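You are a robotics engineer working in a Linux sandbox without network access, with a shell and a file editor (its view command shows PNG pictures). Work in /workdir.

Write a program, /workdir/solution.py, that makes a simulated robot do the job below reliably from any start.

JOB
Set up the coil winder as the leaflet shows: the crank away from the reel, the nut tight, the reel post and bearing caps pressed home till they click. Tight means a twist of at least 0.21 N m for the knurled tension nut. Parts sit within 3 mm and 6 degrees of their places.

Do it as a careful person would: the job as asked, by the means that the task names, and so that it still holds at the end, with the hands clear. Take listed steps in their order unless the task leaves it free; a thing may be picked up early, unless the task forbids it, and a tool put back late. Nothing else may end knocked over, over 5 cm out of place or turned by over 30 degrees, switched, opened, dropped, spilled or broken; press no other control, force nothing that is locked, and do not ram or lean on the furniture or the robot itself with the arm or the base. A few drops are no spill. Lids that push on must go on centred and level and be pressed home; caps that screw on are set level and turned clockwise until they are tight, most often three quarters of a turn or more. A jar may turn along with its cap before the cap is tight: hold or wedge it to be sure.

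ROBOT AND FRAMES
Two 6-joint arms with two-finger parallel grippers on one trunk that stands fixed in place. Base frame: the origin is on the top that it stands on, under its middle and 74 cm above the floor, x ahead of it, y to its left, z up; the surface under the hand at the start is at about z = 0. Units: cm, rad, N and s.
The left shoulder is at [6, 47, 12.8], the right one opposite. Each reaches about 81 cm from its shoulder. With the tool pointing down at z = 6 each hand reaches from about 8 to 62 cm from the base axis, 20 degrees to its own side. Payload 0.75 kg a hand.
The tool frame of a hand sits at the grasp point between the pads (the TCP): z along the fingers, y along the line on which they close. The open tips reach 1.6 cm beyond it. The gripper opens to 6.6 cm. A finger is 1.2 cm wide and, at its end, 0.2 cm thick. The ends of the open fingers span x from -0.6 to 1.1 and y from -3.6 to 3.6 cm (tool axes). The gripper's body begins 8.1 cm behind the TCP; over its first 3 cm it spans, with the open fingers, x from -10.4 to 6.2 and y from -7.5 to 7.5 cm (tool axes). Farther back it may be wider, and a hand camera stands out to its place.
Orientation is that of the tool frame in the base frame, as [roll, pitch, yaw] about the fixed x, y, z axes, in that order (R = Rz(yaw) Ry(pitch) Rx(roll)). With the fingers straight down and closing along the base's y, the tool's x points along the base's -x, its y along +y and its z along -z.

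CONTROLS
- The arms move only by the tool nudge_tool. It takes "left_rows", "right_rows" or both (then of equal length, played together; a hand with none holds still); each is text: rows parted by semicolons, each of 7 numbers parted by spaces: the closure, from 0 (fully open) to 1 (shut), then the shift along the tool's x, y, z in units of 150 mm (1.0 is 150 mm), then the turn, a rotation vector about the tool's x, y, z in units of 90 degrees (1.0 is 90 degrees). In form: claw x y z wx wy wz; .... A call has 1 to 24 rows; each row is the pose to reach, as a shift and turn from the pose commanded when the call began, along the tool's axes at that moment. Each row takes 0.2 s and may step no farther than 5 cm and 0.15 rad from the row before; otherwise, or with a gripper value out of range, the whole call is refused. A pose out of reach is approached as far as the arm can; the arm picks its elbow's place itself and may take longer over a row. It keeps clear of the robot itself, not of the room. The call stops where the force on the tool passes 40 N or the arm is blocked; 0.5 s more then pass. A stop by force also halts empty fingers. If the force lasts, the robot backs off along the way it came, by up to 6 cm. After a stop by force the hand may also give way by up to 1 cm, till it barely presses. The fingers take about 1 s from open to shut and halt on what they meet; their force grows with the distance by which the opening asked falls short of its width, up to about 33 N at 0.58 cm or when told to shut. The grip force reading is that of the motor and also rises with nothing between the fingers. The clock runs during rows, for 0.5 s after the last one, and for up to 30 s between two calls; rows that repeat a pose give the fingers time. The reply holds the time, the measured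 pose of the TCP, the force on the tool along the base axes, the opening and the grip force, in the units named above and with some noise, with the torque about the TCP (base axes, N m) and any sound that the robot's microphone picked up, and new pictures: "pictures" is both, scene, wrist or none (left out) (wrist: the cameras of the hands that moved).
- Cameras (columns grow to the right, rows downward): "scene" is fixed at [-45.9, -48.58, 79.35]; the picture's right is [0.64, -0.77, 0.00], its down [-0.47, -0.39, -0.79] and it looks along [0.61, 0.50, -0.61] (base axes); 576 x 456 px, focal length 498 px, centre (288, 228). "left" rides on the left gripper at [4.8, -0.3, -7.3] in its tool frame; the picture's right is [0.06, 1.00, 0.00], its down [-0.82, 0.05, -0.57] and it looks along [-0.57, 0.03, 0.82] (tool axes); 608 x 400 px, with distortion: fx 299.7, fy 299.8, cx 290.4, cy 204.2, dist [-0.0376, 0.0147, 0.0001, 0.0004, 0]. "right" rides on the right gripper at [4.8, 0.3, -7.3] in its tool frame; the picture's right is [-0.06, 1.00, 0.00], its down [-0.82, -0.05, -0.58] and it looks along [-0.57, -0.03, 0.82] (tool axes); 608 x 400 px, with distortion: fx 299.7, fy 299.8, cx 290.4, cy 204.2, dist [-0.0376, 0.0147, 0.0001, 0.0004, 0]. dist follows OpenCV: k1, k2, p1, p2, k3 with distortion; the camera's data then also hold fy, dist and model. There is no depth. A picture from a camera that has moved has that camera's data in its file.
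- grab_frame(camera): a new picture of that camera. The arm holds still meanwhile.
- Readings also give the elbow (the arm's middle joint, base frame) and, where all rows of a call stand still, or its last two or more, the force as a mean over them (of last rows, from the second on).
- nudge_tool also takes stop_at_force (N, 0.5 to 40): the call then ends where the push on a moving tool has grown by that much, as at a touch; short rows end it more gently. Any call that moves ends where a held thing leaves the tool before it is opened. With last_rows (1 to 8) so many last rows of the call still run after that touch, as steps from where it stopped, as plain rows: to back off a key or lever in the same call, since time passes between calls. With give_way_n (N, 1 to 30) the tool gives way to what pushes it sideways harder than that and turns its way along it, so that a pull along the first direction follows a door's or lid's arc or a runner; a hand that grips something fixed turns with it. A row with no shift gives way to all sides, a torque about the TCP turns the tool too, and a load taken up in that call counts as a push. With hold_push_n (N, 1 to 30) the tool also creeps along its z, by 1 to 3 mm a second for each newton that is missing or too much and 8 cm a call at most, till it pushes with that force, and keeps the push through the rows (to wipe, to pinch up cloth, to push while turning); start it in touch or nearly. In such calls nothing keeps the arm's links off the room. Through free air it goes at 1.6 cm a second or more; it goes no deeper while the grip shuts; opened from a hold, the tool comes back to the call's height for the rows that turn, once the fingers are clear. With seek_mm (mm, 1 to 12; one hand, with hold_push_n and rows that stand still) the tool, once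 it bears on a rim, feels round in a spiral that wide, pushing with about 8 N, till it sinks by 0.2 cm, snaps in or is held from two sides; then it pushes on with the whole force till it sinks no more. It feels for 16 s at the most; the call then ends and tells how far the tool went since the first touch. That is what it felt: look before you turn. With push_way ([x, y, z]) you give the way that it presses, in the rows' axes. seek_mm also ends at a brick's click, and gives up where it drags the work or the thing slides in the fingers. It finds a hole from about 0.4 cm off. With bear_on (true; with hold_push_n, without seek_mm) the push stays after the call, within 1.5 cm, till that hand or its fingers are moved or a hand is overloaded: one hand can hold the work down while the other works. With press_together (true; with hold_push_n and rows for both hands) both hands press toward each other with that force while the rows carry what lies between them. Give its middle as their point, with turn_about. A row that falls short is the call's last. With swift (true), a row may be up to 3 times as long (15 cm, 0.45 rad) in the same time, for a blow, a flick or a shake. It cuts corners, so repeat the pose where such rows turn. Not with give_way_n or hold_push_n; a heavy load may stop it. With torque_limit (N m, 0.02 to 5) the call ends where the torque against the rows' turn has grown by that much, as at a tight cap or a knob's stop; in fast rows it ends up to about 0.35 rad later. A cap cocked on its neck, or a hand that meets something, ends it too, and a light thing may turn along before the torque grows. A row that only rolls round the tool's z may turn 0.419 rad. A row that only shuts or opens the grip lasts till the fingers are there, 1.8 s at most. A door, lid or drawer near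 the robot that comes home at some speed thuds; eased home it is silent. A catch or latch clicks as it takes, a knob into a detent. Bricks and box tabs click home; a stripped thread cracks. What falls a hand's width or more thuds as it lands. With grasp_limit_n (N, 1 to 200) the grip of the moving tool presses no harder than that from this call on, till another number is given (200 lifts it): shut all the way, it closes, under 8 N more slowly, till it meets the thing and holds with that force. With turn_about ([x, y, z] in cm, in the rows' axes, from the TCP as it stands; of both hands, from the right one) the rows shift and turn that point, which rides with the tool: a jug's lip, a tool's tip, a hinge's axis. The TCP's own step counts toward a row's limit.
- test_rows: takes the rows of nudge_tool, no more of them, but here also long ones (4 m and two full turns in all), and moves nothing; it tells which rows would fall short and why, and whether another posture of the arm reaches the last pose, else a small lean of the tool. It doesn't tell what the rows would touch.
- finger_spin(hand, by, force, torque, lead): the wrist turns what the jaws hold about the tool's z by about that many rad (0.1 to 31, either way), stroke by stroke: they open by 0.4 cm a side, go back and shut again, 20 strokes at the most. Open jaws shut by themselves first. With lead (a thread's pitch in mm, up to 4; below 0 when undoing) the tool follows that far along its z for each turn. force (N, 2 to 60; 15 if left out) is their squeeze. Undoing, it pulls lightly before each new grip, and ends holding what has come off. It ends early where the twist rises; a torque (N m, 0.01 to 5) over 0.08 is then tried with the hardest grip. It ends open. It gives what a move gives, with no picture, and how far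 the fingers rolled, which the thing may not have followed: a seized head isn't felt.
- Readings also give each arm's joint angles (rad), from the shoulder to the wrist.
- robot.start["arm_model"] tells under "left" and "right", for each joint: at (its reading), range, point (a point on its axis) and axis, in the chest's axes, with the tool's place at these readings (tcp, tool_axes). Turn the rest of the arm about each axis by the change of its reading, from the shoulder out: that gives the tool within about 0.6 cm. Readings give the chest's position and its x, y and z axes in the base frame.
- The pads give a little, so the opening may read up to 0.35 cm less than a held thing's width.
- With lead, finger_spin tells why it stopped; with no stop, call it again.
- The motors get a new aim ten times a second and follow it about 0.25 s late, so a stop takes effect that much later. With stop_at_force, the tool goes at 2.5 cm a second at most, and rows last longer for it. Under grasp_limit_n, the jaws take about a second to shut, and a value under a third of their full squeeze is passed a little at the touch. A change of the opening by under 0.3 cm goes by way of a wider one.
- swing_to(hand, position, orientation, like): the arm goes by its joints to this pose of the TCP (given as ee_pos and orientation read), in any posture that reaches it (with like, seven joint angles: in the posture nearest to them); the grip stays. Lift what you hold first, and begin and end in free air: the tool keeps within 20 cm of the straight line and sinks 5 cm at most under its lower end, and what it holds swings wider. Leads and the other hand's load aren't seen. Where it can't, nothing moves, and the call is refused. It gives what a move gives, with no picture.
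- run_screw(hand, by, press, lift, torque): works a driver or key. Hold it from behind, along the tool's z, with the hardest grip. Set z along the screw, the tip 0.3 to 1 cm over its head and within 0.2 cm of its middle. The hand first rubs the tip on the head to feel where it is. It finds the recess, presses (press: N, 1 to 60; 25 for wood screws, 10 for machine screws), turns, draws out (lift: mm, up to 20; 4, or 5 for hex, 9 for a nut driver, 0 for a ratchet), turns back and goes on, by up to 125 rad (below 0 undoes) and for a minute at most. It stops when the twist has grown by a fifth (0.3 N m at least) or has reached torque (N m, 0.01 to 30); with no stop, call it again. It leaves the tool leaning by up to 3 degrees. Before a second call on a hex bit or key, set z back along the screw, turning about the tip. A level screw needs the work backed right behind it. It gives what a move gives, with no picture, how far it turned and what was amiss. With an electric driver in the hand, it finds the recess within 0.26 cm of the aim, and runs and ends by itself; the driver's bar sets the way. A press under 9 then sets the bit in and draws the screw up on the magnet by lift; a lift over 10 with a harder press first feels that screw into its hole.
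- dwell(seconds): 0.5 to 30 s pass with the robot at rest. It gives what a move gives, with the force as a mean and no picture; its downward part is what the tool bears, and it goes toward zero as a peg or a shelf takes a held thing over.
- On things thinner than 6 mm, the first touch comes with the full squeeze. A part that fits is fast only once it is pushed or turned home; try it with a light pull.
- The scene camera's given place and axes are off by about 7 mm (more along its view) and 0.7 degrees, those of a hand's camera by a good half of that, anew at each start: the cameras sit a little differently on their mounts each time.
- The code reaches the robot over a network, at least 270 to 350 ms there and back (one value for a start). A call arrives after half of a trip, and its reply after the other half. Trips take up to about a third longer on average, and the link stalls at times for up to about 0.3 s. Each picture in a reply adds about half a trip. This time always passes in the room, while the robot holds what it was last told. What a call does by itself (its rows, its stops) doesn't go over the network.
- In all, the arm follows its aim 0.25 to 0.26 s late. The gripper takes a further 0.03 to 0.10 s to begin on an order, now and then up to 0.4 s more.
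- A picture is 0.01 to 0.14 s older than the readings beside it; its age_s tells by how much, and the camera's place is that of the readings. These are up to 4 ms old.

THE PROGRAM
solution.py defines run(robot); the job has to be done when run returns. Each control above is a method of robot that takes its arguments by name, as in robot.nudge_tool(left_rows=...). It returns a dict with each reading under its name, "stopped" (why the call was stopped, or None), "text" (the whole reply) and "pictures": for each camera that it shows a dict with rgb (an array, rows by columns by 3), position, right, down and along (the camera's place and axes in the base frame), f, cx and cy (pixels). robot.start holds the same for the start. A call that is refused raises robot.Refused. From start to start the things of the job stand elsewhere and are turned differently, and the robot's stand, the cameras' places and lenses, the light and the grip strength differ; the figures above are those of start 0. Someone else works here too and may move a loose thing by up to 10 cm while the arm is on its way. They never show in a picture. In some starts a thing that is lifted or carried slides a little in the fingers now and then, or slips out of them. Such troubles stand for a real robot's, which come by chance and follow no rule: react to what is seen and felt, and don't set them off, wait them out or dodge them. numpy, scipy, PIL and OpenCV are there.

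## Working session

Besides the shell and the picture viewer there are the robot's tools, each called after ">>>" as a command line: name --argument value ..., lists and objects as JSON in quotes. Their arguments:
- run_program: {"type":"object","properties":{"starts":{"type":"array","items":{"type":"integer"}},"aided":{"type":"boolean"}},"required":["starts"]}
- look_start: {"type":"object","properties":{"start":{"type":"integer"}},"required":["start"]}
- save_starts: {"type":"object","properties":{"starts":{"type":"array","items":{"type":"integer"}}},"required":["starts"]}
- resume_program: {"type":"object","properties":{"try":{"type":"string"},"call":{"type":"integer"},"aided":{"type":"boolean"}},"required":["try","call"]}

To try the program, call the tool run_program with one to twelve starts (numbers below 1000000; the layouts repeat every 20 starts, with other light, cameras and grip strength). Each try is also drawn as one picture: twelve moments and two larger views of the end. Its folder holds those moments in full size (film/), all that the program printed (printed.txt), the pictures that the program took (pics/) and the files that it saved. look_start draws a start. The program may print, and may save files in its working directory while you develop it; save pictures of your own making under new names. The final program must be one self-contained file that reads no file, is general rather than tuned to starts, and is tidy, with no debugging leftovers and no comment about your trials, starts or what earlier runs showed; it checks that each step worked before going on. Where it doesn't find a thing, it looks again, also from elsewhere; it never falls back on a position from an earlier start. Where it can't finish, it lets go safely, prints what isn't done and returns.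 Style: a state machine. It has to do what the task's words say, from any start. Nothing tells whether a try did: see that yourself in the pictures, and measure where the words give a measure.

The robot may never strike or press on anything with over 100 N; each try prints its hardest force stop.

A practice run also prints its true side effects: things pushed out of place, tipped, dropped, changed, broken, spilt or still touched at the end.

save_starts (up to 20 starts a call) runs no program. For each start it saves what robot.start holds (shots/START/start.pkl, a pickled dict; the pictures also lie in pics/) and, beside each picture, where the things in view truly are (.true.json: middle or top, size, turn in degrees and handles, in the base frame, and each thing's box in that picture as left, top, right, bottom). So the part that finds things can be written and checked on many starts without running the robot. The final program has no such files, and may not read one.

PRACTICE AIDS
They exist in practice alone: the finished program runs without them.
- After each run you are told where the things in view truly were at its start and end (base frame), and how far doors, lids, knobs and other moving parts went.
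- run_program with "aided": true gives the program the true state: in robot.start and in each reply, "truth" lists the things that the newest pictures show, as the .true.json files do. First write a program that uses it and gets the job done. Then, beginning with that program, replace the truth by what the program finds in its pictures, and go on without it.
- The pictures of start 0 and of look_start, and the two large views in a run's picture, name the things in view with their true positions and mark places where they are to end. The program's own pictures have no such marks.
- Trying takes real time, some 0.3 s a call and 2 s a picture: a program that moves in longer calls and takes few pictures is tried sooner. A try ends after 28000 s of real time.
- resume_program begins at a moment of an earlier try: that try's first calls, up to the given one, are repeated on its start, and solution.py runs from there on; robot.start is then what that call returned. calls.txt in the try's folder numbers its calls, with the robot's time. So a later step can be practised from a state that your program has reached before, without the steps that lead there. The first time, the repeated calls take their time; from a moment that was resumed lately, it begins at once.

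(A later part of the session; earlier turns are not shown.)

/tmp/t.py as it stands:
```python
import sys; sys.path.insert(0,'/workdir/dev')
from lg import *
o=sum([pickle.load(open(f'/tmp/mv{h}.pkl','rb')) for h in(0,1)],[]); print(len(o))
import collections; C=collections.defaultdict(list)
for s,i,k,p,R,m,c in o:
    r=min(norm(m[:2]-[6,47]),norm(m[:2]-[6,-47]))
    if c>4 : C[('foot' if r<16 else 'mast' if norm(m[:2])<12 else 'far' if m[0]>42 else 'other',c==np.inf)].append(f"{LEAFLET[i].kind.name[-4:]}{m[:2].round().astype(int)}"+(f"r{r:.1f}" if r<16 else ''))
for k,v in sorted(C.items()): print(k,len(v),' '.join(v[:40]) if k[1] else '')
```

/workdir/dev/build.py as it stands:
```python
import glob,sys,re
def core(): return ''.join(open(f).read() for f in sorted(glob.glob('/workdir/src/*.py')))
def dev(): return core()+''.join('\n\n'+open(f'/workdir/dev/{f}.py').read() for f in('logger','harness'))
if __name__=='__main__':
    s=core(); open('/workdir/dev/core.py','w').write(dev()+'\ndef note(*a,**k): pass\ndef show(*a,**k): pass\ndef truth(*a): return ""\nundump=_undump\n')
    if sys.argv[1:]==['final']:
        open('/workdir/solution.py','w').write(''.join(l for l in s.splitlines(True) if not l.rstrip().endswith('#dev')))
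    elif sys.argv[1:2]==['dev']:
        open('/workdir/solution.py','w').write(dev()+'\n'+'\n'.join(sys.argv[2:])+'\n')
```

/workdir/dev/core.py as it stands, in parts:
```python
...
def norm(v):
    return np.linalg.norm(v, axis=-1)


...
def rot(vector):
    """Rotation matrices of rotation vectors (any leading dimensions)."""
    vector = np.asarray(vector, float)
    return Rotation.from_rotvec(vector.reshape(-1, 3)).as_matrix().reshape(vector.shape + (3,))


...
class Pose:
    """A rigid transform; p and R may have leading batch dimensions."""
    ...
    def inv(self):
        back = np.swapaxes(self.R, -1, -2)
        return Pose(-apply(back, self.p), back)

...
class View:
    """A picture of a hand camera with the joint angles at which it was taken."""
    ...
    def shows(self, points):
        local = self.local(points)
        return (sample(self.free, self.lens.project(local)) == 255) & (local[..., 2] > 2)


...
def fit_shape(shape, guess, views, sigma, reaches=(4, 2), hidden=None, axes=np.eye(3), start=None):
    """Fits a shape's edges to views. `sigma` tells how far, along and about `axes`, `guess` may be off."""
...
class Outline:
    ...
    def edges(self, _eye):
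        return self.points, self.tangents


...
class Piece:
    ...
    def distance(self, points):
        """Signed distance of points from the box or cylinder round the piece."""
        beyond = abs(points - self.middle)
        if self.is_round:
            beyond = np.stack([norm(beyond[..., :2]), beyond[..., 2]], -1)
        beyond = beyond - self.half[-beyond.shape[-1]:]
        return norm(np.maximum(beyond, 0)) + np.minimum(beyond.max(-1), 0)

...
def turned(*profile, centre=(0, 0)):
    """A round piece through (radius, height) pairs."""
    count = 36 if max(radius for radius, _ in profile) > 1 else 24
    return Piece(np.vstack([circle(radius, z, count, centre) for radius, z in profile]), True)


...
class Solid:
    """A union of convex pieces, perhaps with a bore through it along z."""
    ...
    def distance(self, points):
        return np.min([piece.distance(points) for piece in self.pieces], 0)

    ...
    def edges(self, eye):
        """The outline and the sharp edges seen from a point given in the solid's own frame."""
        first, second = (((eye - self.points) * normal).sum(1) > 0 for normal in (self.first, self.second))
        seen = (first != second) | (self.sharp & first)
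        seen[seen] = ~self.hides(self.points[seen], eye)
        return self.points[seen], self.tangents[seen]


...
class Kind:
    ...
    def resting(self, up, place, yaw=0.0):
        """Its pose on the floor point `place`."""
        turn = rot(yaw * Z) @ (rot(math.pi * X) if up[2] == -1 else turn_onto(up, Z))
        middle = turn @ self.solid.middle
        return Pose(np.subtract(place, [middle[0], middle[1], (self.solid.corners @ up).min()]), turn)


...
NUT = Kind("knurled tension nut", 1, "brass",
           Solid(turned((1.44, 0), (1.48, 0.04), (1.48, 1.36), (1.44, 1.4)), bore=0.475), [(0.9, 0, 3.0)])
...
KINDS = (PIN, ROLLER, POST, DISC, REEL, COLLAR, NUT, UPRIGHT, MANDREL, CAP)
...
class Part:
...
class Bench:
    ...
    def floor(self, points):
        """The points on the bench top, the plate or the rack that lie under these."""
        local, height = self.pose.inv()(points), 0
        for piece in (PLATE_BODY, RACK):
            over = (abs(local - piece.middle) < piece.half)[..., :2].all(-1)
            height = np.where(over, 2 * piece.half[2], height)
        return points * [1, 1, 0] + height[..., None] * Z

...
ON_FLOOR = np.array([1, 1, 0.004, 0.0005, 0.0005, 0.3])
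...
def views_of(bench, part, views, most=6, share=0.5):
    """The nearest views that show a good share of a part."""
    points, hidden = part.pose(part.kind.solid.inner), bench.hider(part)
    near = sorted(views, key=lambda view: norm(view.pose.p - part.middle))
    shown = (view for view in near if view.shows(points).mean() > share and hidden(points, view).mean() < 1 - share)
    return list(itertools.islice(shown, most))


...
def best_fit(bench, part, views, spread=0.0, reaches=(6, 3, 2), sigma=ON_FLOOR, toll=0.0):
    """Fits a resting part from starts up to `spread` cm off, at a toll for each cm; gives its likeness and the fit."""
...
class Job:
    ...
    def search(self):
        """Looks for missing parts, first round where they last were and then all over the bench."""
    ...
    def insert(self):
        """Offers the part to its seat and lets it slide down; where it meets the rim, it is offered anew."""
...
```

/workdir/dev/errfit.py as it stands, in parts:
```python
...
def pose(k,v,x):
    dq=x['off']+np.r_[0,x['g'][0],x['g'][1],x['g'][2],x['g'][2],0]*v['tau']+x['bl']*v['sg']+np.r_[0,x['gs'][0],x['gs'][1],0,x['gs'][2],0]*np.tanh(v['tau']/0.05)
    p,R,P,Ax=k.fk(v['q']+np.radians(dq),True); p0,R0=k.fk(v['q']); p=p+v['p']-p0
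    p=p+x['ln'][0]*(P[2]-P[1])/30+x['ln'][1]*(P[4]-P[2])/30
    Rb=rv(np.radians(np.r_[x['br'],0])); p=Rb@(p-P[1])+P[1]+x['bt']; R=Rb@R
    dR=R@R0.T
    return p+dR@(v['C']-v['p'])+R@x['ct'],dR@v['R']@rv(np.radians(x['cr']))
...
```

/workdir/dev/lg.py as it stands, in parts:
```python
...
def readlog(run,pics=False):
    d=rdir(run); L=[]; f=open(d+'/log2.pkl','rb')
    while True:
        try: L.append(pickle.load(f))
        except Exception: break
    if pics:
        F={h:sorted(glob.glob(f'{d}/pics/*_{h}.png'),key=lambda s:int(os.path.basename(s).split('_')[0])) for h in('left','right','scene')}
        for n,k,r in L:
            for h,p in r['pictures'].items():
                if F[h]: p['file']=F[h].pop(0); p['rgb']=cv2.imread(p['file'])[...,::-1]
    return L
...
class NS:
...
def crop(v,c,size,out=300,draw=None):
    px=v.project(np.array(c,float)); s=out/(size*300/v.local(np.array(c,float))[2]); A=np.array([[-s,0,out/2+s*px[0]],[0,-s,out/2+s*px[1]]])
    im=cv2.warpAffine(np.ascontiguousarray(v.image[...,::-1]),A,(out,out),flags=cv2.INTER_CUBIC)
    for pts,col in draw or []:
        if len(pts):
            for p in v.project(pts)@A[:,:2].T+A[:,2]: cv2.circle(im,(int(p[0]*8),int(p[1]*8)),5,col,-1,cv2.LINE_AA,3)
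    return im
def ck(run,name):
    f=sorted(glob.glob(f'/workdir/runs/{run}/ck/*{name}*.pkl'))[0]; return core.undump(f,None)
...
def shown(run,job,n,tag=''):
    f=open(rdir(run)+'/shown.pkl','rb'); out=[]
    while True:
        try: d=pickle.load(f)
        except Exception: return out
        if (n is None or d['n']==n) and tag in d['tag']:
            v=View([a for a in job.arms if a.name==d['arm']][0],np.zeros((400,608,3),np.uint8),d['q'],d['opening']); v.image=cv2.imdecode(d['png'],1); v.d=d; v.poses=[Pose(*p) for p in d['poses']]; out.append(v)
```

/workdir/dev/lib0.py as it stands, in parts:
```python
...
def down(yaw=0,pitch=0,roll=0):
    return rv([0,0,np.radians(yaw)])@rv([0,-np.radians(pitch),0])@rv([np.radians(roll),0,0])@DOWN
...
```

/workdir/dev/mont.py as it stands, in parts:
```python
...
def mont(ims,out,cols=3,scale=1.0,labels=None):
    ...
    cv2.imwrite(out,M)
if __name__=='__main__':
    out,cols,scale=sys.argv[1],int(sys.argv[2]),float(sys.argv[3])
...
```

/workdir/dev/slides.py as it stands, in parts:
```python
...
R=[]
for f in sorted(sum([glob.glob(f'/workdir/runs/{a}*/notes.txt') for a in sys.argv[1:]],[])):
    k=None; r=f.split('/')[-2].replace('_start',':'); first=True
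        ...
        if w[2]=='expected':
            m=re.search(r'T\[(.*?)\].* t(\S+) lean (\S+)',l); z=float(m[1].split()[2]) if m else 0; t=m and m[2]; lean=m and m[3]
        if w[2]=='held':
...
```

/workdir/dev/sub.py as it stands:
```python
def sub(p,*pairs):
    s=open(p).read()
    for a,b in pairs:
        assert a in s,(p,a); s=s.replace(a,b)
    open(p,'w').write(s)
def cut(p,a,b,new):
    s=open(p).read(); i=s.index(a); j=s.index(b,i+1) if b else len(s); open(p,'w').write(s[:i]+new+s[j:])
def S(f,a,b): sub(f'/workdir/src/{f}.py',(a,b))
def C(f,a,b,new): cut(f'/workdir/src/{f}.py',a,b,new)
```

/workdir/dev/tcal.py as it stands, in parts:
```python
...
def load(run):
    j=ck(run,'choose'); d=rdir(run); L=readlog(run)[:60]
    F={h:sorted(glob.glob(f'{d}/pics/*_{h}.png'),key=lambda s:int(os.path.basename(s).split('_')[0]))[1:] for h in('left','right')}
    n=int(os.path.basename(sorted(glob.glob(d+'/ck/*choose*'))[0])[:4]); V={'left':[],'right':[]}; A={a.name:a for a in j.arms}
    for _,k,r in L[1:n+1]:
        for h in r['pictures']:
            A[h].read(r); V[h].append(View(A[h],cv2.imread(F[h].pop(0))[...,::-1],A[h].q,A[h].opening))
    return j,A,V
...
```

```bash
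cd /workdir && cat > dev/drops.py <<'EOF'
from lg import *
def cases(prefix):
    for d in sorted(glob.glob(f'/workdir/runs/{prefix}*')):
        run=os.path.basename(d); N=[l.rstrip('\n') for l in open(d+'/notes.txt')]
        ids=[i for i,l in enumerate(N) if 'DROPPED' in l]+[len(N)]
        S=[]; f=open(d+'/shown.pkl','rb')
        while True:
            try: s=pickle.load(f)
            except Exception: break
            if s['tag']=='hint': S.append(s)
        for a,b in zip(ids,ids[1:]):
            name=re.search(r'DROPPED (.*) \[',N[a])[1]; n0=int(N[a].split()[0])
            looks=[l for l in N[a:b] if 'LOOKED' in l and int(l.split()[3])<9]
            srch=[int(l.split()[0]) for l in N[a:b] if '> search' in l]
            if not looks or not srch: continue
            flags=''.join('G' if 'GAVE UP' in l else 'S' if 'SETBACK' in l else 'L' if 'LOOKED' in l else 'P' if '== plan' in l else 'A' if '> advance' in l else '' for l in N[a+2:b])
            c=NS(run=run,name=name,n=n0,flags=flags.split('A')[0],kind=[k for k in KINDS if k.name==name][0],ck=f'{srch[0]:04d}_search',S=S,looks=[(int(l.split()[0]),np.array(re.search(r'\[(.*?)\]',l)[1].split(),float).reshape(2,2)) for l in looks],end=int(N[b].split()[0]) if b<len(N) else 99999)
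            yield c
def views(c,j,k):
    out=[]
    for d in c.S:
        if d['n']==c.looks[k][0]:
            v=View([a for a in j.arms if a.name==d['arm']][0],np.zeros((400,608,3),np.uint8),d['q'],d['opening']); v.image=cv2.imdecode(d['png'],1); v.d=d; out.append(v)
    return out
_L={}
def true_of(c,j):
    if c.run not in _L: _L.clear(); _L[c.run]=readlog(c.run)
    known=[p.middle for p in j.bench.parts if p.kind is c.kind]
    for _,k,r in _L[c.run][c.n+1:]:
        if r.get('pictures'):
            for t in r.get('truth',[]):
                if t['name']==c.name and all(norm(m-t['centre'])>1.5 for m in known): return t
if __name__=='__main__':
    ims=[]
    for c in cases(sys.argv[1]):
        j=ck(c.run,c.ck); t=true_of(c,j); h=c.looks[0][1].mean(0)
        print(c.run,c.n,c.name,c.flags,t and np.array(t['centre']),t and t.get('tilt'),t and round(norm(h-t['centre'][:2]),1))
        if t and c.flags not in('LP','LPP','LLP','LLPP'):
            V=views(c,j,0)+(views(c,j,1) if len(c.looks)>1 else []); V=[v for v in V if v.shows(np.array(t['centre']))]
            for v in (V+V)[:2]:
                im=crop(v,t['centre'],max(9,2.6*c.kind.solid.radius),200); cv2.putText(im,f'{c.run[-3:]} {c.n} {c.flags[:12]}',(2,12),0,.4,(0,255,255)); ims.append(im)
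    for k in range(0,len(ims),40): cv2.imwrite(f'/workdir/v/drops{k//40}.png',mont(ims[k:k+40],8))
EOF
cat dev/mont.py; ./py dev/drops.py 034
```

```text
import sys, cv2, numpy as np
def mont(ims,out,cols=3,scale=1.0,labels=None):
    ims=[cv2.resize(i,None,fx=scale,fy=scale,interpolation=cv2.INTER_CUBIC if scale>1 else cv2.INTER_AREA) if scale!=1 else i.copy() for i in ims]
    H=max(i.shape[0] for i in ims); W=max(i.shape[1] for i in ims)
    rows=(len(ims)+cols-1)//cols
    M=np.zeros((rows*H,cols*W,3),np.uint8)
    for k,i in enumerate(ims):
        if labels: cv2.putText(i,str(labels[k]),(5,18),0,0.55,(0,255,255),2)
        M[k//cols*H:k//cols*H+i.shape[0],k%cols*W:k%cols*W+i.shape[1]]=i
    cv2.imwrite(out,M)
if __name__=='__main__':
    out,cols,scale=sys.argv[1],int(sys.argv[2]),float(sys.argv[3])
    fs=sys.argv[4:]
    ims=[cv2.imread(f) for f in fs]
    if scale<0: ims=[i[::-1,::-1].copy() for i in ims]
    mont(ims,out,cols,abs(scale),[f.split('/')[-1][:-4] for f in fs])
034_start130 66 guide pin LP [32.6  1.   4.7] 0 0.3
034_start130 122 guide pin LLLLLLLLLLG [42.4 -7.5  0.6] 90 7.5
034_start130 216 guide roller LP [ 24.1 -30.3   1. ] 0 7.4
034_start130 278 guide roller LP [ 14.1 -11.    1. ] 180 5.7
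034_start130 342 reel post LP [31.5 22.2  6.5] 0 0.4
034_start130 397 cork brake disc LP [24.2  4.1  2.8] 0 0.4
034_start130 463 copper wire reel LP [25.5 22.6  2. ] 180 9.4
034_start130 538 blue collar LLLP [21.2 -2.6  3.9] 90 2.1
034_start130 608 knurled tension nut LLPLLLLLG [ 8.  26.5  0.7] 180 17.6
034_start130 725 winder upright LPSLP [31.4 20.1  3.8] 90 7.1
034_start130 879 winder upright LLLLG [42.6 17.5  2.1] 90 10.0
034_start130 934 crank mandrel LLLLG [ 34.7 -29.2   3.9] 11 0.5
034_start130 990 bearing cap LLP [ 26.7 -32.2   0.9] 90 15.1
034_start130 1049 bearing cap LPPLPLPLPLP [ 25.  -10.9   3.3] 180 1.6
034_start131 61 guide pin LP [25.7 19.1  0.6] 90 6.9
034_start131 116 guide pin LLPP [17.6 -7.   0.6] 90 3.0
034_start131 199 guide roller LLLLGP [ 61. -41.   1.] 0 28.4
034_start131 321 reel post LLPSLP [28.9  3.8  3.5] 99 6.7
034_start131 451 cork brake disc LLP [37.5 27.8  2.2] 0 0.4
034_start131 522 copper wire reel LP [20.6 11.2  4.4] 0 0.2
034_start131 585 blue collar LLLLLLP [32.2 14.4  1.5] 90 0.4
034_start131 671 knurled tension nut LLLLLLG [17.   2.4  0.7] 180 2.4
034_start131 731 winder upright LP [ 32.8 -15.    6.3] 0 0.3
034_start131 784 winder upright LP [ 20.5 -20.4   0.8] 90 7.0
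034_start131 836 crank mandrel LLLLLG [ 34.1 -15.    4.5] 15 0.6
034_start131 898 bearing cap LLP [ 32.1 -27.6   1.2] 8 0.6
034_start132 57 guide pin LP [35.5 27.8  4.1] 0 0.4
034_start132 112 guide pin LP [25.2 -1.   3. ] 90 2.8
034_start132 164 guide roller LP [37.9  7.5  1. ] 180 2.3
034_start132 240 guide roller LLLP [ 16.8 -25.9   1.5] 90 20.0
034_start132 317 reel post LP [30.5 33.2  6.5] 0 0.3
034_start132 378 cork brake disc LP [20.  14.2  2.8] 0 0.2
034_start132 443 copper wire reel LLLP [25.6 40.1  2. ] 180 17.1
034_start132 541 blue collar LP [20.2  9.8  3. ] 0 1.9
034_start132 600 knurled tension nut LLP [20.6 32.9  0.7] 0 12.0
034_start132 665 winder upright LP [42.2  5.5  0.8] 90 8.2
034_start132 734 winder upright LPSLPSLPP [22.4 -6.   3.2] 90 0.3
034_start132 866 crank mandrel LP [8.7 4.3 1.6] 34 10.5
034_start132 922 bearing cap LP [ 38.3 -17.1   0.9] 180 6.8
034_start132 972 bearing cap LLLLLG [ 35.5 -16.1   1.2] 8 4.9
034_start133 61 guide pin LLLP [16.3 -3.7  0.6] 90 4.7
034_start133 125 guide pin LLP [17.  -8.6  0.6] 90 2.9
034_start133 182 guide roller LLPP [ 50.8 -27.3   1. ] 0 16.4
034_start133 269 guide roller LLPP [ 29.5 -18.6   1.5] 90 2.4
034_start133 360 reel post LP [28.4  9.4  7.1] 0 0.9
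034_start133 418 cork brake disc LP [20.  11.2  2.8] 0 0.9
034_start133 483 copper wire reel LLLG [32.1 19.5  3.8] 48 2.0
034_start133 533 blue collar LPLLLG [29.4  3.7  3. ] 0 1.6
034_start133 628 knurled tension nut LLLPLLLLG [20.4 36.   1.4] 90 19.3
034_start133 738 winder upright LPP [46.6 27.8  0.8] 90 6.2
034_start133 818 winder upright LLLP [26.6 36.9  0.8] 90 19.3
034_start133 907 crank mandrel LLLG [ 7.1 -2.2  1.7] 117 14.0
034_start133 956 bearing cap LLP [ 29.4 -35.6   0.9] 90 22.7
034_start133 1040 bearing cap LPPLPLPLPLPLPLPLPLPLPL [ 23.4 -21.1   0.9] 90 7.9
034_start134 66 guide pin LP [22.8  2.5  3. ] 90 2.2
034_start134 117 guide pin LP [22.9 -2.9  3. ] 90 2.7
034_start134 187 guide roller LLP [ 27.  -21.2   1. ] 180 14.3
034_start134 257 guide roller LLP [ 19.6 -19.6   1. ] 180 11.9
034_start134 326 reel post LLP [21.9 22.1  1.1] 99 8.2
034_start134 388 cork brake disc LP [20.4  8.   2.8] 0 0.7
034_start134 448 copper wire reel LP [32.5 23.1  3.8] 0 0.9
034_start134 513 blue collar LLLLPP [44.3 35.1  1.5] 90 7.3
034_start134 612 knurled tension nut LP [32.1 25.4  2.5] 0 0.3
034_start134 660 winder upright LP [33.3 21.9  5.7] 0 0.2
034_start134 710 winder upright LLPPP [15.7  7.1  0.8] 90 4.1
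034_start134 812 crank mandrel LLLLLLG [43.9 -1.   1.7] 26 11.2
034_start134 870 bearing cap LP [ 39.7 -25.8   0.9] 180 7.9
034_start134 923 bearing cap LPP [ 27.3 -25.5   0.9] 180 8.8
034_start135 62 guide pin LP [30.7 14.2  0.6] 90 5.4
034_start135 126 guide pin LP [27.6 17.2  0.6] 90 6.3
034_start135 180 guide roller LP [ 14.8 -11.3   1. ] 0 4.1
034_start135 241 guide roller LP [ 22.4 -22.5   1. ] 0 9.3
034_start135 300 reel post LLPP [12.7  0.8  1.1] 99 7.5
034_start135 392 cork brake disc LLPLLLLLG [20.4 13.9  1.9] 53 2.8
034_start135 459 copper wire reel LPLLLG [25.5  4.5  4.4] 0 0.5
034_start135 559 blue collar LPLLLG [24.  -1.8  3. ] 180 3.4
034_start135 658 knurled tension nut LP [20.3  4.   3.1] 0 0.5
034_start135 719 winder upright LPP [18.2 22.2  0.8] 90 10.9
034_start135 800 winder upright LLLG [32.6 15.1  1.9] 90 2.2
034_start135 851 crank mandrel LLLG [ 21.  -18.7   3.2] 44 1.8
034_start135 906 bearing cap LLP [  5.8 -19.2   0.9] 90 15.1
034_start135 960 bearing cap LPSLPPSLPLPLPLP [ 28.4 -26.7   0.9] 180 6.2Traceback (most recent call last):
  File "/workdir/dev/drops.py", line 42, in <module>
    for k in range(0,len(ims),40): cv2.imwrite(f'/workdir/v/drops{k//40}.png',mont(ims[k:k+40],8))
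                                                                              ~~~~^^^^^^^^^^^^^^^
  File "/workdir/dev/mont.py", line 10, in mont
    cv2.imwrite(out,M)
    ~~~~~~~~~~~^^^^^^^
cv2.error: OpenCV(4.12.0) :-1: error: (-5:Bad argument) in function 'imwrite'
> Overload resolution failed:
>  - Expected 'filename' to be a str or path-like object
>  - Expected 'filename' to be a str or path-like object
```

```bash
cd /workdir && sed -i "s|cv2.imwrite(f'/workdir/v/drops{k//40}.png',mont(ims\[k:k+40\],8))|mont(ims[k:k+40],f'/workdir/v/drops{k//40}.png',8)|" dev/drops.py && ./py dev/drops.py 034 >/dev/null; ls v/drops*
```

```text
v/drops0.png
v/drops1.png
```

View /workdir/v/drops0.png

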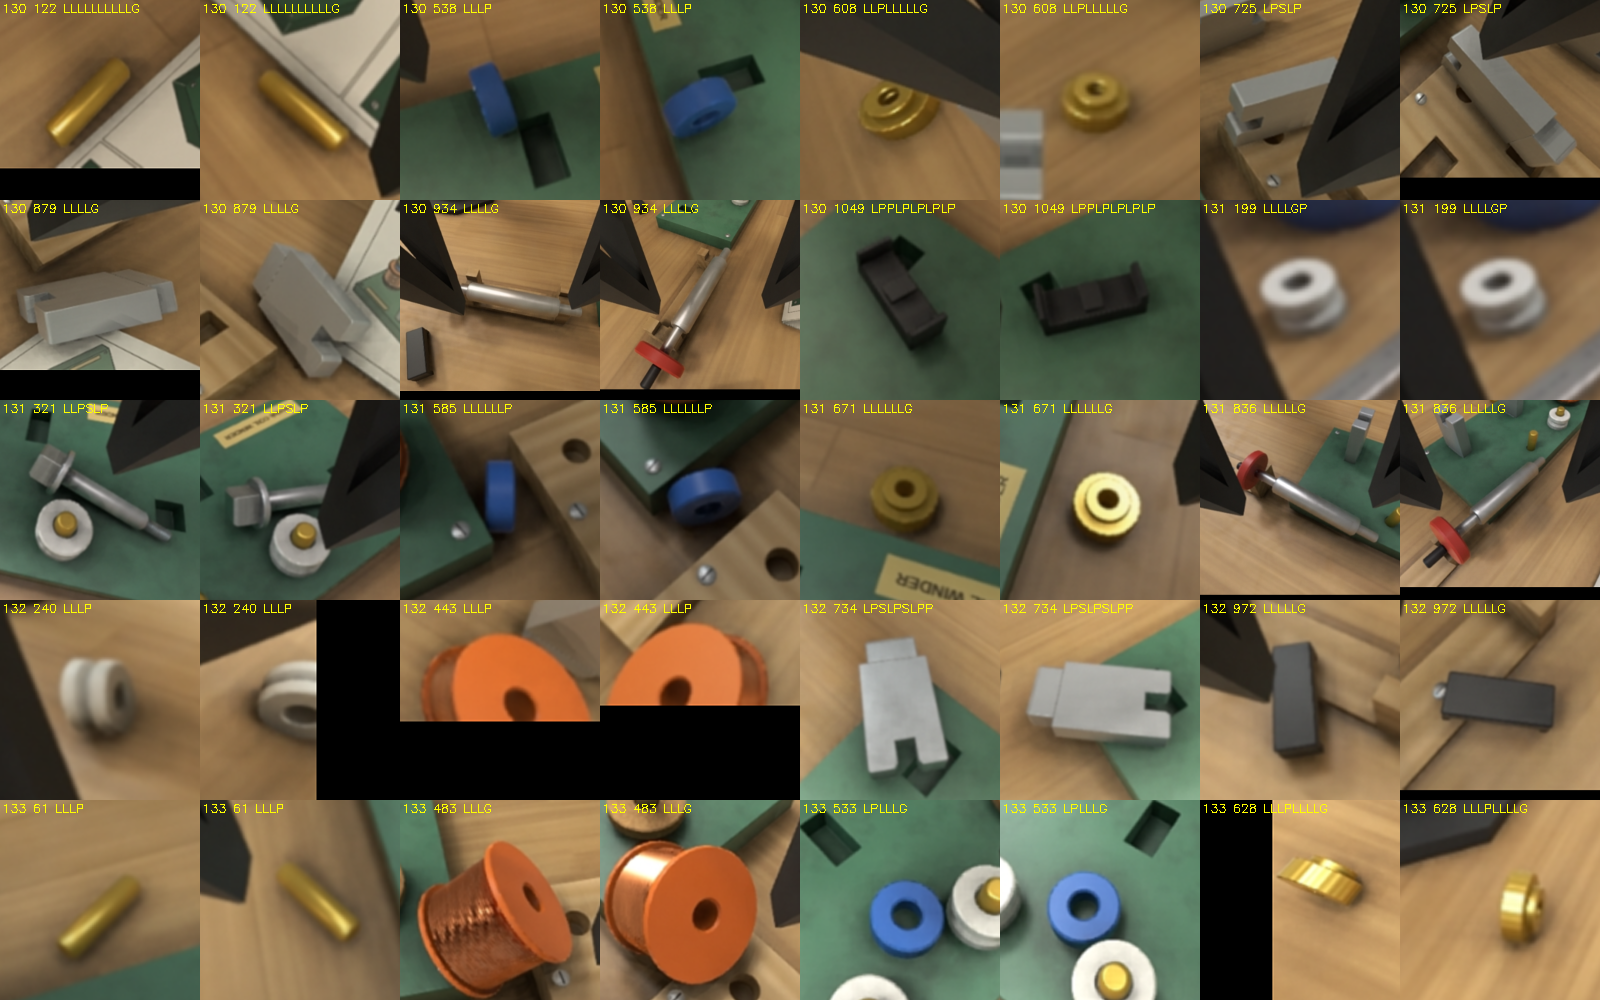

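View /workdir/v/drops1.png

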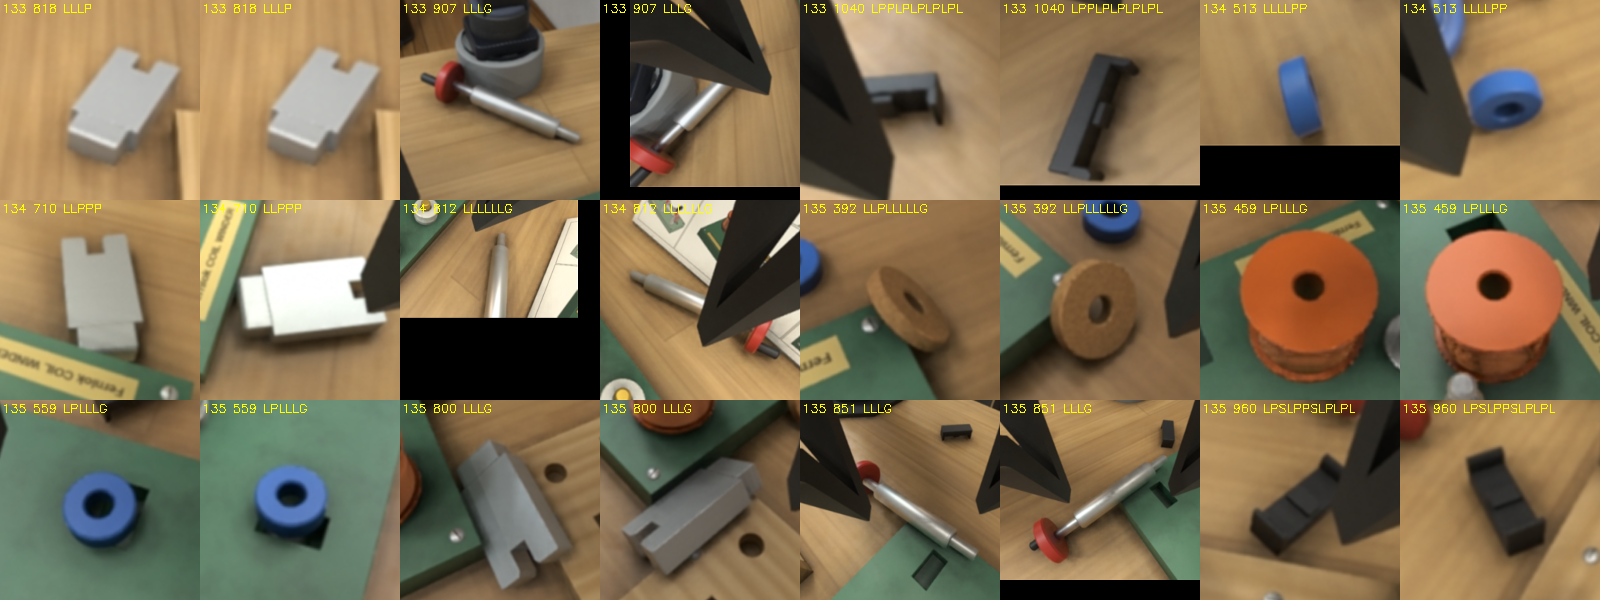

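```bash
cd /workdir && cat n; ./n 034_start130 1049 1140 | cut -c1-190 | head -70
```

```text
#!/bin/sh
# n RUN FROM TO [grep -v pattern]
awk -v a=$2 -v b=$3 '$1>=a && $1<=b' /workdir/runs/$1/notes.txt | grep -v " > ${4:+\|$4}" | sed 's/  */ /g; s/\[ /[/g; s/ \]/]/g' | cut -c1-${W:-170}
1049 2468s DROPPED bearing cap [-0.33 -9.21]
1049 2468s SETBACK carry dropped bearing cap
1049 2468s lose bearing cap [26.47 -11.44 6.95]
1056 2493s LOOKED 4 [15.47 -22.44 37.47 -0.44] [] 0.65
1056 2493s has bearing cap 0.81 [24.72 -11.2 3.3] 180.00 T[2.78 3.03 0.02] y162.0 t180
1056 2493s == plan bearing cap right 11.75 4.80 5.50 lean 45.00 45.00 False [11.61 -15.16 0.9]
1057 2506s look 0.75 154 [-0.36 0.14 -0.01 -0. -0. -0.15] T[3.14 2.89 0.03] y162.0 t180
1064 2515s between 0.65 T[3.14 2.89 0.03] y162.0 t180
1066 2518s closed 4.72 22.80 [-0.13 0.4 -0.22 0.31 0.12 0.17]
1069 2527s expected T[2.88 1.74 -0.83] y146.0 t90 lean 44.58 [0.69 0.13 -0.71] 4.72
1069 2527s held [0.21 0.09 0.41 0.2 0.55 0.2 0.75 0.77 0.54 0.26 0.16 0.22 0.16 -0.06 0.07 -0.09 0.05 -0.08 -0.08 -0.12 -0.06 -0.04 -0.09 -0.03 -0.1 -0.03 -0.11 -0.12] [-
1079 2539s == plan bearing cap right 3.31 4.80 6.40 lean 35.00 55.00 True [23.33 -12.73 7.8]
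1081 2551s look 0.70 140 [-1.78 0.07 -0.01 -0. 0. 0.07] T[2.78 1.92 0.01] y-170.0 t90
1088 2561s between 0.60 T[2.78 1.92 0.01] y-170.0 t90
1090 2564s closed 4.74 23.30 [-0.06 0.53 -0.1 0.22 -0.02 0.02]
1093 2576s expected T[3.17 2.9 -1.] y90.0 t1 lean 54.78 [-0. 0.82 -0.58] 4.74
1093 2576s held [-0.04 0.01 0.2 0.04 0.6 0.65 0.87 0.87 0.65 0.66 -0.02 0.58 -0.02 0.44 0.02 -0.02 0.03 0. -0.16 0.02 -0.17 -0.02 -0.19 -0.11 -0.13 -0.13 -0.13 -0.12] [-0
1093 2576s plate 1.00 83 [-0.4 -0.05 -0. 0. -0. 0.01]
1097 2580s settled [-0.41 -0.19 0.11 0.07 0.23 -0.19]
1104 2588s sunk -0.96 [-0.44 0.64 -9.59 -0.17 -0.18 0.21] [-1.7, 1.1, 2.2] 0
1105 2589s pressed [0.37 -3.58 -19.16 -2.09 -0.35 0.16] [-0.3, -1.1, 0.3] 0
1107 2595s pressed [-2.62 -18.64 -43.98 -7.54 -0.68 -0.6] [-0.2, -1.2, 2.8] 0
1109 2601s pressed [-1.21 -25.11 -54.16 -10. -0.77 -2.82] [-4.1, 0.2, 12.8] 0
1111 2606s pressed [-1.07 -26.77 -55.48 -11.59 -0.84 -4.91] [-3.4, -1.7, 18.2] 0
1113 2612s pressed [-1.27 -28.28 -55.46 -13.18 -0.23 -8.13] [-3.3, 2.7, 17.9] 0
1117 2620s check 0.00 158 [0.05 0.02 -2.56 -0.16 -0.06 -0.16] T[-0.26 -22.67 -54.] y83.0 t0
1120 2634s check 0.00 453 [0.3 -0. 1.31 -0. 1.26 0.37] T[-0.26 -22.67 -54.] y83.0 t0
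1120 2634s lose bearing cap [23.33 -12.73 8.7]
1125 2653s LOOKED 4 [12.33 -23.73 34.33 -1.73] [] 0.52
1125 2653s has bearing cap 0.77 [23.02 -15.38 3.3] 0.00 T[2.81 3.83 -0.02] y83.0 t0
1125 2653s == plan bearing cap right -0.04 1.80 3.40 lean 0.00 0.00 True [23.33 -12.73 7.8]
1126 2656s look 0.67 148 [-0.22 0.22 0.01 -0. -0. -0.04] T[3.04 3.61 -0.03] y83.0 t0
1133 2665s between 0.69 T[3.04 3.61 -0.03] y83.0 t0
1135 2668s closed 1.69 22.90 [1.37 -0.03 -0.63 0.02 -0.08 0.16]
1137 2672s expected T[2.92 2.62 -0.4] y90.0 t0 lean 0.25 [0. 0. -1.] 1.69
1137 2672s held [0.22 0.21 0.28 0.2 0.6 0.59 0.7 0.71 0.57 0.59 0.32 0.37 0.23 0.23 0.22 0.24 0.24 0.22 0.16 0.17 0.18 0.17 0.15 0.16 0.14 0.13 0.12 0.12] [-0.13 0.14 -0.
1137 2672s plate 0.87 53 [-0.51 0.32 0. -0. 0. -0.03]
```

```bash
cd /workdir && cat > /tmp/t1.py <<'EOF'
from drops import *
C={(c.run[-3:],c.n):c for c in cases('034')}
def get(*k):
    c=C[k]; j=ck(c.run,c.ck); t=true_of(c,j); V=[v for i in range(len(c.looks)) for v in views(c,j,i)]
    V=[v for v in V if v.shows(np.array(t['centre'])) and any(x['name']==t['name'] and norm(np.subtract(x['centre'],t['centre']))<.2 for x in v.d['truth']+[t])]
    V.sort(key=lambda v:norm(v.pose.p-t['centre'])); return j,t,V
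j,t,V=get('131',671); V=V[:8]; print(t,len(V))
best=[]
for r in np.arange(0.75,1.11,.05):
    row=[]
    for h in np.arange(0.3,0.71,.05):
        s=Solid(turned((r,0),(r,h)),turned((1.44,h),(1.48,h+.04),(1.48,1.36),(1.44,1.4)),bore=.475)
        f=fit_shape(s,Pose([*t['centre'][:2],1.4],rot(math.pi*X)),V,ON_FLOOR*[1,1,20,1,1,.001],(6,3,2,2)); row.append(f.support); best.append((f.support,r,h,s,f))
    print(round(r,2),np.array(row))
_,r,h,s,f=max(best,key=lambda b:b[0]); print(r,h,f.pose.p)
ims=[crop(v,t['centre'],5,300,[(f.pose(s.edges(f.pose.inv()(v.pose.p))[0]),(0,0,255))]) for v in V[:5]]
for key in(('130',1049),('133',1040)):
  j,t,V=get(*key); print(t,len(V)); V=views(C[key],j,0)
  ims+=[cv2.LUT(crop(v,t['centre'],7,300),(255*(np.arange(256)/255)**.5).astype(np.uint8)) for v in (V+V)[:5]]
mont(ims,'v/a.png',5)
EOF
cp /tmp/t1.py dev/t.py; ./py dev/t.py
```

```text
{'name': 'knurled tension nut', 'centre': [17.0, 2.4, 0.7], 'size': [3.0, 2.9, 1.4], 'yaw': 83.0, 'tilt': 180, 'foot_top_z': [0.0, 1.4]} 8
0.75 [0.625 0.638 0.623 0.598 0.581 0.521 0.459 0.428 0.396]
0.8 [0.623 0.635 0.638 0.624 0.611 0.545 0.529 0.516 0.517]
0.85 [0.666 0.667 0.651 0.65  0.653 0.606 0.582 0.551 0.479]
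0.9 [0.704 0.728 0.743 0.734 0.707 0.657 0.596 0.552 0.564]
0.95 [0.777 0.812 0.809 0.785 0.753 0.691 0.63  0.605 0.607]
1.0 [0.806 0.819 0.783 0.73  0.677 0.621 0.595 0.485 0.606]
1.05 [0.708 0.69  0.671 0.665 0.644 0.601 0.547 0.527 0.508]
1.1 [0.631 0.627 0.655 0.643 0.624 0.606 0.577 0.554 0.537]
1.0000000000000002 0.35 [16.733  2.521  1.418]
{'name': 'bearing cap', 'centre': [25.0, -10.9, 3.3], 'size': [1.8, 4.8, 1.8], 'yaw': 162.0, 'tilt': 180, 'foot_top_z': [2.4, 4.2]} 20
{'name': 'bearing cap', 'centre': [23.4, -21.1, 0.9], 'size': [1.8, 4.8, 1.8], 'yaw': -134.0, 'tilt': 90, 'foot_top_z': [0.0, 1.8]} 14
```

View /workdir/v/a.png

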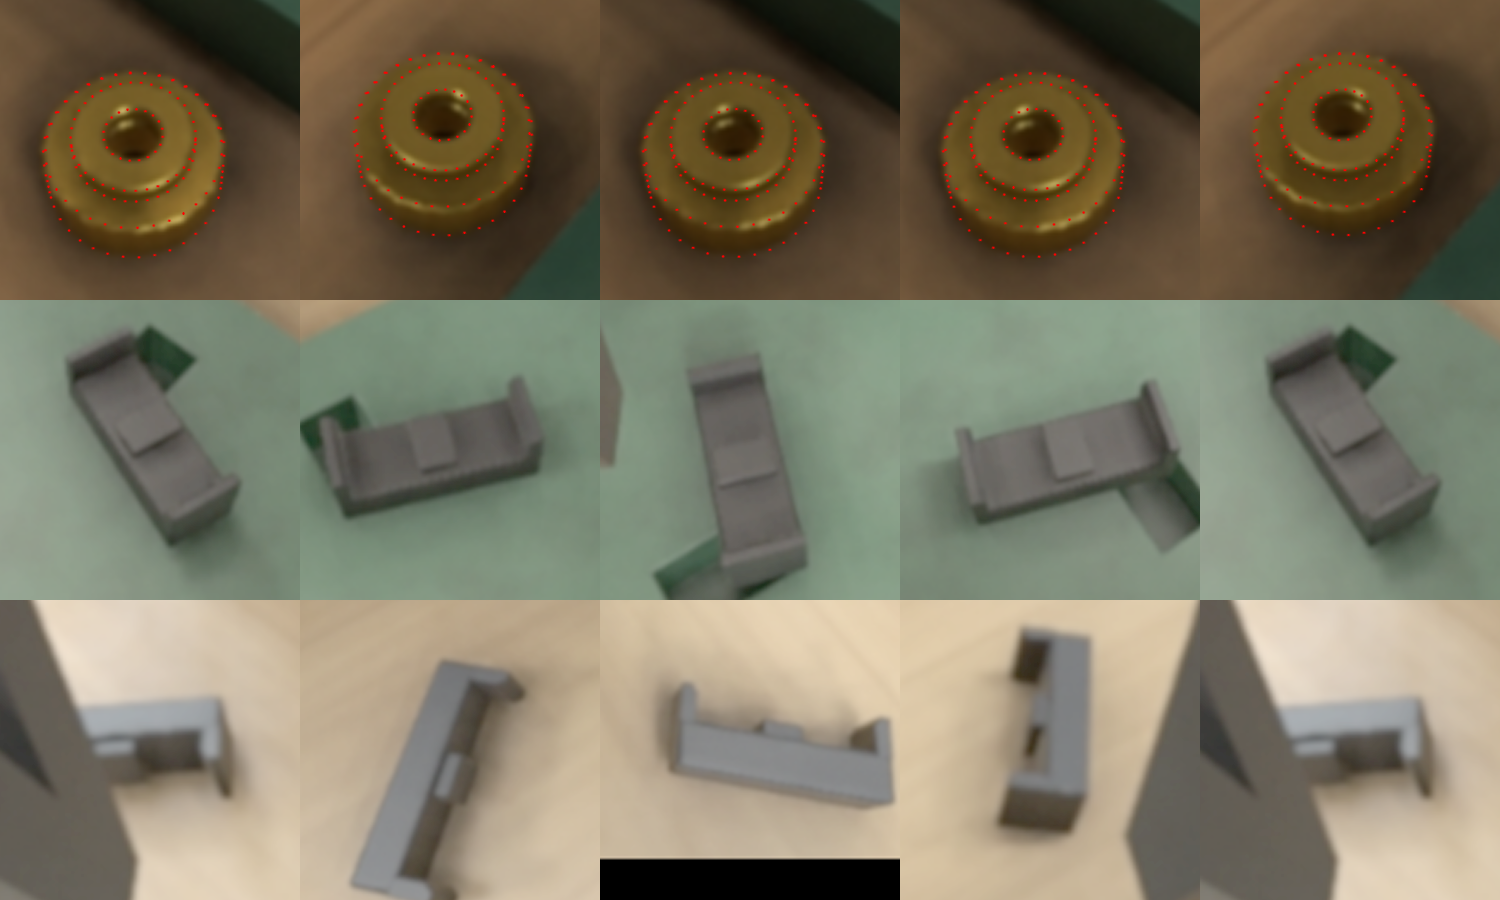

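```bash
cd /workdir && cat > /tmp/e2.py <<'EOF'
import sys; sys.path.insert(0,'dev')
from sub import *
S('d2_parts','''    @property
    def reversible(self):
        return self.solid.bore > 0 or len(self.solid.pieces) == 1
''','''    @cached_property
    def reversible(self):
        """Whether it is the same upside down."""
        return (self.solid.distance(2 * self.solid.middle - self.solid.inner) < 0).all()
''')
S('d2_parts','''           Solid(turned((1.44, 0), (1.48, 0.04), (1.48, 1.36), (1.44, 1.4)), bore=0.475), [(0.9, 0, 3.0)])''',
'''           Solid(turned((0.98, 0), (0.98, 0.4)), turned((1.48, 0.4), (1.48, 1.36), (1.44, 1.4)), bore=0.475),
           [(0.9, 0, 3.0)], (Z, X, -Z))''')
EOF
python3 /tmp/e2.py; python3 dev/build.py; cat dev/tfind.py; grep -h " sunk " runs/033*/notes.txt runs/02[6-9]*/notes.txt | awk '{print $4}' | sort -n | head -5; ./py -c "
from lg import *
print([(k.name,k.reversible) for k in KINDS])" 2>&1 | tail -1; cat py
```

```text
from replay import *
a=sys.argv[1:]; 
for s in NUM[int(a[0][1:])::2] if a[0][0]=='h' else map(int,a):
    d=ds(s); c=d['crew']; b=c.bench; t0=time.time(); V=d['V']
    if os.environ.get('SURVEY'): V=V[:12]+V[20:32]
    b.clutter=Clutter(); c.overview=[]; b.phantoms=[]; c.look_for_parts(V,BENCH_AREA); o=''; t1=time.time(); b.clutter.carve(b,V)
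    core._dump(c,f'/tmp/A{s}.pkl')
    for p in sorted(b.parts,key=lambda p:KINDS.index(p.kind)):
        t=min(d['T'],key=lambda t:norm(p.middle-t['centre'])); e=norm(p.middle-t['centre']); ok=t['name']==p.kind.name and e<2.2 and (p.kind is MANDREL or abs(p.pose.tilt/DEG-t['tilt'])<5)
        if not ok or p.likeness<0.72: o+=f" {p.kind.name[-4:]} {p.likeness:.2f}"+('' if ok else f" WRONG[{t['name'][-6:]} {e:.1f} t{p.pose.tilt/DEG:.0f} {p.middle.round()}]")
    print(s,round(t1-t0),round(time.time()-t1),o,[k.name for k in b.missing()],flush=True)
-0.54
-0.24
-0.20
-0.19
-0.19
[('guide pin', np.True_), ('guide roller', np.True_), ('reel post', np.False_), ('cork brake disc', np.True_), ('copper wire reel', np.True_), ('blue collar', np.True_), ('knurled tension nut', np.False_), ('winder upright', np.False_), ('crank mandrel', np.False_), ('bearing cap', np.False_)]
#!/bin/bash
PYTHONPATH=$PYTHONPATH:/workdir/dev exec python3 "$@"
```

```bash
cd /workdir && grep -B3 -A4 " sunk -0.54" runs/033*/notes.txt runs/02[6-9]*/notes.txt | cut -c1-170; cat dev/replay.py | head -40; ls runs | sed 's/_.*//' | uniq -c | tr '\n' ' '
cat > dev/tnut.py <<'EOF'
from tcal import *
for d in sorted(glob.glob('/workdir/runs/03[34]*')+glob.glob('/workdir/runs/02[6-9]*')):
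    run=os.path.basename(d)
    try: j,A,V=load(run)
    except Exception as e: continue
    V=V['left']+V['right']; p=[p for p in j.bench.parts if p.kind is NUT]
    if not p: print(run,'none'); continue
    p=p[0]; j.bench.parts.remove(p); o=[]
    for up in (Z,-Z):
        q=Part(NUT,NUT.resting(up,j.bench.floor(p.middle))); near=views_of(j.bench,q,V); o.append(best_fit(j.bench,q,near,.3)[0])
    S=shown(run,j,None,'look knurled')[:1]
    for up in (Z,-Z) if S else ():
        q=Part(NUT,NUT.resting(up,j.bench.floor(S[0].poses[0].p))); o.append(best_fit(j.bench,q,S,.5,(10,5,2,2))[0])
    print(run,round(p.likeness,2),np.array(o),[l.split()[3] for l in open(d+'/notes.txt') if S and l.startswith(f"{S[0].d['n']} ") and 's look' in l])
EOF
./py dev/tnut.py
```

```text
runs/027_start7/notes.txt-60 162s plate 1.00 57 [ 0.14 -0.12 -0.   -0.    0.    0.  ]
runs/027_start7/notes.txt-60 162s > insert cpu 19
runs/027_start7/notes.txt-64 167s settled [ 0.68 -0.3   2.62 -0.16 -0.31  0.22]
runs/027_start7/notes.txt:73 177s sunk -0.54 [ 0.69  0.85 -5.38 -0.22 -0.23  0.2 ] [-0.8, 2.4, 7.6] 0
runs/027_start7/notes.txt-73 177s > press cpu 19
runs/027_start7/notes.txt-74 178s pressed [ 0.89  0.76 -5.38 -0.21 -0.23  0.26] [-0.4, 2.8, 7.6] 0
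runs/027_start7/notes.txt-77 183s > check cpu 19
runs/027_start7/notes.txt-78 184s check 0.80 64 [ 0.06 -0.04  0.66 -0.32  0.16 -0.05] T[ 3.21 -1.09  0.  ] y7.0 t0
from lg import *
class Fake:
    Refused=RuntimeError
    def __init__(s,run):
        d=rdir(run); s.L=readlog(run)[:44]; s.i=0
        F={h:sorted(glob.glob(f'{d}/pics/*_{h}.png'),key=lambda s:int(os.path.basename(s).split('_')[0])) for h in('left','right','scene')}
        for n,k,r in s.L:
            for h,p in r['pictures'].items(): p['rgb']=cv2.imread(F[h].pop(0))[...,::-1]
        s.start=s.L[0][2]; s.T=list({(t['name'],*t['centre']):t for l in s.L for t in l[2].get('truth',[])}.values())
    def nudge_tool(s,**k): s.i+=1; return s.L[s.i][2]
    swing_to=nudge_tool
SETS=[f'019_start{s}' for s in(0,1,2,3,5,7,10,13,17,19)]+[f'021_start{s}' for s in(44,46,48,49,51,52,54,55,56,58,42,53)]
NUM=[int(r.split('start')[1]) for r in SETS]
def ds(n):
    d=pickle.load(open(f'/tmp/ds{n}.pkl','rb'))
    for v in d['V']: v.update()
    return d
if __name__=='__main__':
  for run in SETS[int(sys.argv[1])::2]:
    r=Fake(run); V=[]; look=Arm.look
    def lk(a): V.append(look(a)); return V[-1]
    Arm.look=lk; Crew.look_for_parts=lambda *a:None; core.Clutter=lambda *a:None; core.route=lambda b,a,q,*k:q
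    def send(a,aims,picture=False,**o):
        while True:
            a.read(a.robot.nudge_tool())
            if a.reply['pictures']: break
    Arm.send=send
    Crew.park=lambda *a,**k:None; j=Job(r); j.calibrate(); Arm.look=look
    for a in j.arms: a.robot=None; a.reply=None
    pickle.dump(dict(crew=j.crew,V=V,T=r.T),open(f"/tmp/ds{run.split('start')[1]}.pkl",'wb')); print(run,len(V),j.bench.pose.p,flush=True)
      1 002       1 003       3 004       1 005       8 006       3 007       1 008       1 009       1 010       2 011       2 012       2 013       1 014       1 015       1 016       1 017       1 018      10 019       3 020      12 021       1 022      12 023      12 024       3 025       2 026      12 027      12 028      12 029      10 030      10 031      10 033       6 034 027_start1 0.74 [0.837 0.502 1.    0.652] ['0.95']
027_start11 0.84 [0.839 0.516 0.866 0.412] ['0.76']
027_start12 0.82 [0.854 0.429 0.762 0.377] ['0.70']
027_start15 0.82 [0.86  0.463 0.829 0.327] ['0.74']
027_start16 0.86 [0.889 0.351 0.754 0.527] ['0.74']
027_start2 0.88 [0.91  0.41  0.9   0.361] ['0.80']
027_start29 0.84 [0.892 0.445 0.852 0.375] ['0.77']
027_start35 0.87 [0.911 0.522 0.902 0.488] ['0.82']
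027_start5 0.83 [0.865 0.39  0.939 0.356] ['0.90']
027_start7 0.75 [0.79  0.483 0.919 0.397] ['0.88']
027_start8 0.77 [0.882 0.452 0.889 0.414] ['0.78']
027_start9 0.86 [0.848 0.424 0.831 0.401] ['0.75']
028_start60 0.91 [0.913 0.559 0.932 0.388] ['0.81']
028_start61 0.7 [0.789 0.491 1.    0.613] ['1.00']
028_start62 0.83 [0.852 0.366 0.846 0.331] ['0.76']
028_start63 0.87 [0.9   0.372] []
028_start64 0.81 [0.81  0.409 0.874 0.449] ['0.77']
028_start66 0.7 [0.797 0.423 0.92  0.394] ['0.79']
028_start70 0.81 [0.798 0.467 0.757 0.392] ['0.65']
028_start73 0.85 [0.893 0.516] []
028_start74 0.79 [0.846 0.396 0.918 0.516] ['0.88']
028_start77 0.83 [0.82  0.404 0.702 0.327] ['0.66']
028_start78 0.84 [0.869 0.439 0.773 0.385] ['0.67']
028_start79 0.78 [0.817 0.434 0.955 0.505] ['0.80']
029_start73 0.86 [0.924 0.5   0.801 0.33 ] ['0.66']
029_start78 0.84 [0.881 0.44  0.757 0.388] ['0.73']
029_start80 0.86 [0.868 0.512 0.89  0.415] ['0.77']
029_start82 0.77 [0.779 0.381 0.826 0.358] ['0.68']
029_start85 0.75 [0.8   0.42  0.463 0.326] ['0.32']
029_start87 0.82 [0.884 0.486 0.826 0.405] ['0.72']
029_start89 0.88 [0.917 0.445 0.944 0.449] ['0.86']
029_start90 0.82 [0.79  0.539 0.69  0.274] ['0.63']
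029_start92 0.84 [0.895 0.411 0.736 0.413] ['0.72']
029_start93 0.8 [0.869 0.414 0.732 0.359] ['0.64']
029_start95 0.79 [0.835 0.494 0.819 0.394] ['0.73']
029_start97 0.78 [0.755 0.395 0.752 0.367] ['0.63']
033_start100 0.91 [0.929 0.547 0.895 0.417] ['0.80']
033_start102 0.76 [0.772 0.381 0.855 0.393] ['0.71']
033_start107 0.82 [0.893 0.466 0.887 0.41 ] ['0.80']
033_start108 0.77 [0.875 0.474 0.875 0.345] ['0.73']
033_start110 0.84 [0.848 0.524 0.773 0.284] ['0.65']
033_start120 0.87 [0.878 0.522 0.882 0.437] ['0.73']
033_start121 0.78 [0.756 0.473 0.957 0.478] ['0.96']
033_start122 0.82 [0.829 0.378 0.845 0.323] ['0.76']
033_start123 0.78 [0.795 0.365 0.9   0.479] ['0.79']
033_start124 0.83 [0.872 0.498 0.911 0.431] ['0.79']
034_start130 0.86 [0.846 0.568 0.778 0.336] ['0.71']
034_start131 0.8 [0.786 0.471 0.897 0.374] ['0.79']
034_start132 0.79 [0.834 0.398 0.696 0.431] ['0.77']
034_start133 0.88 [0.942 0.466 0.821 0.393] ['0.69']
034_start134 0.76 [0.745 0.484 0.761 0.415] ['0.79']
034_start135 0.83 [0.88  0.473 0.867 0.41 ] ['0.78']
```

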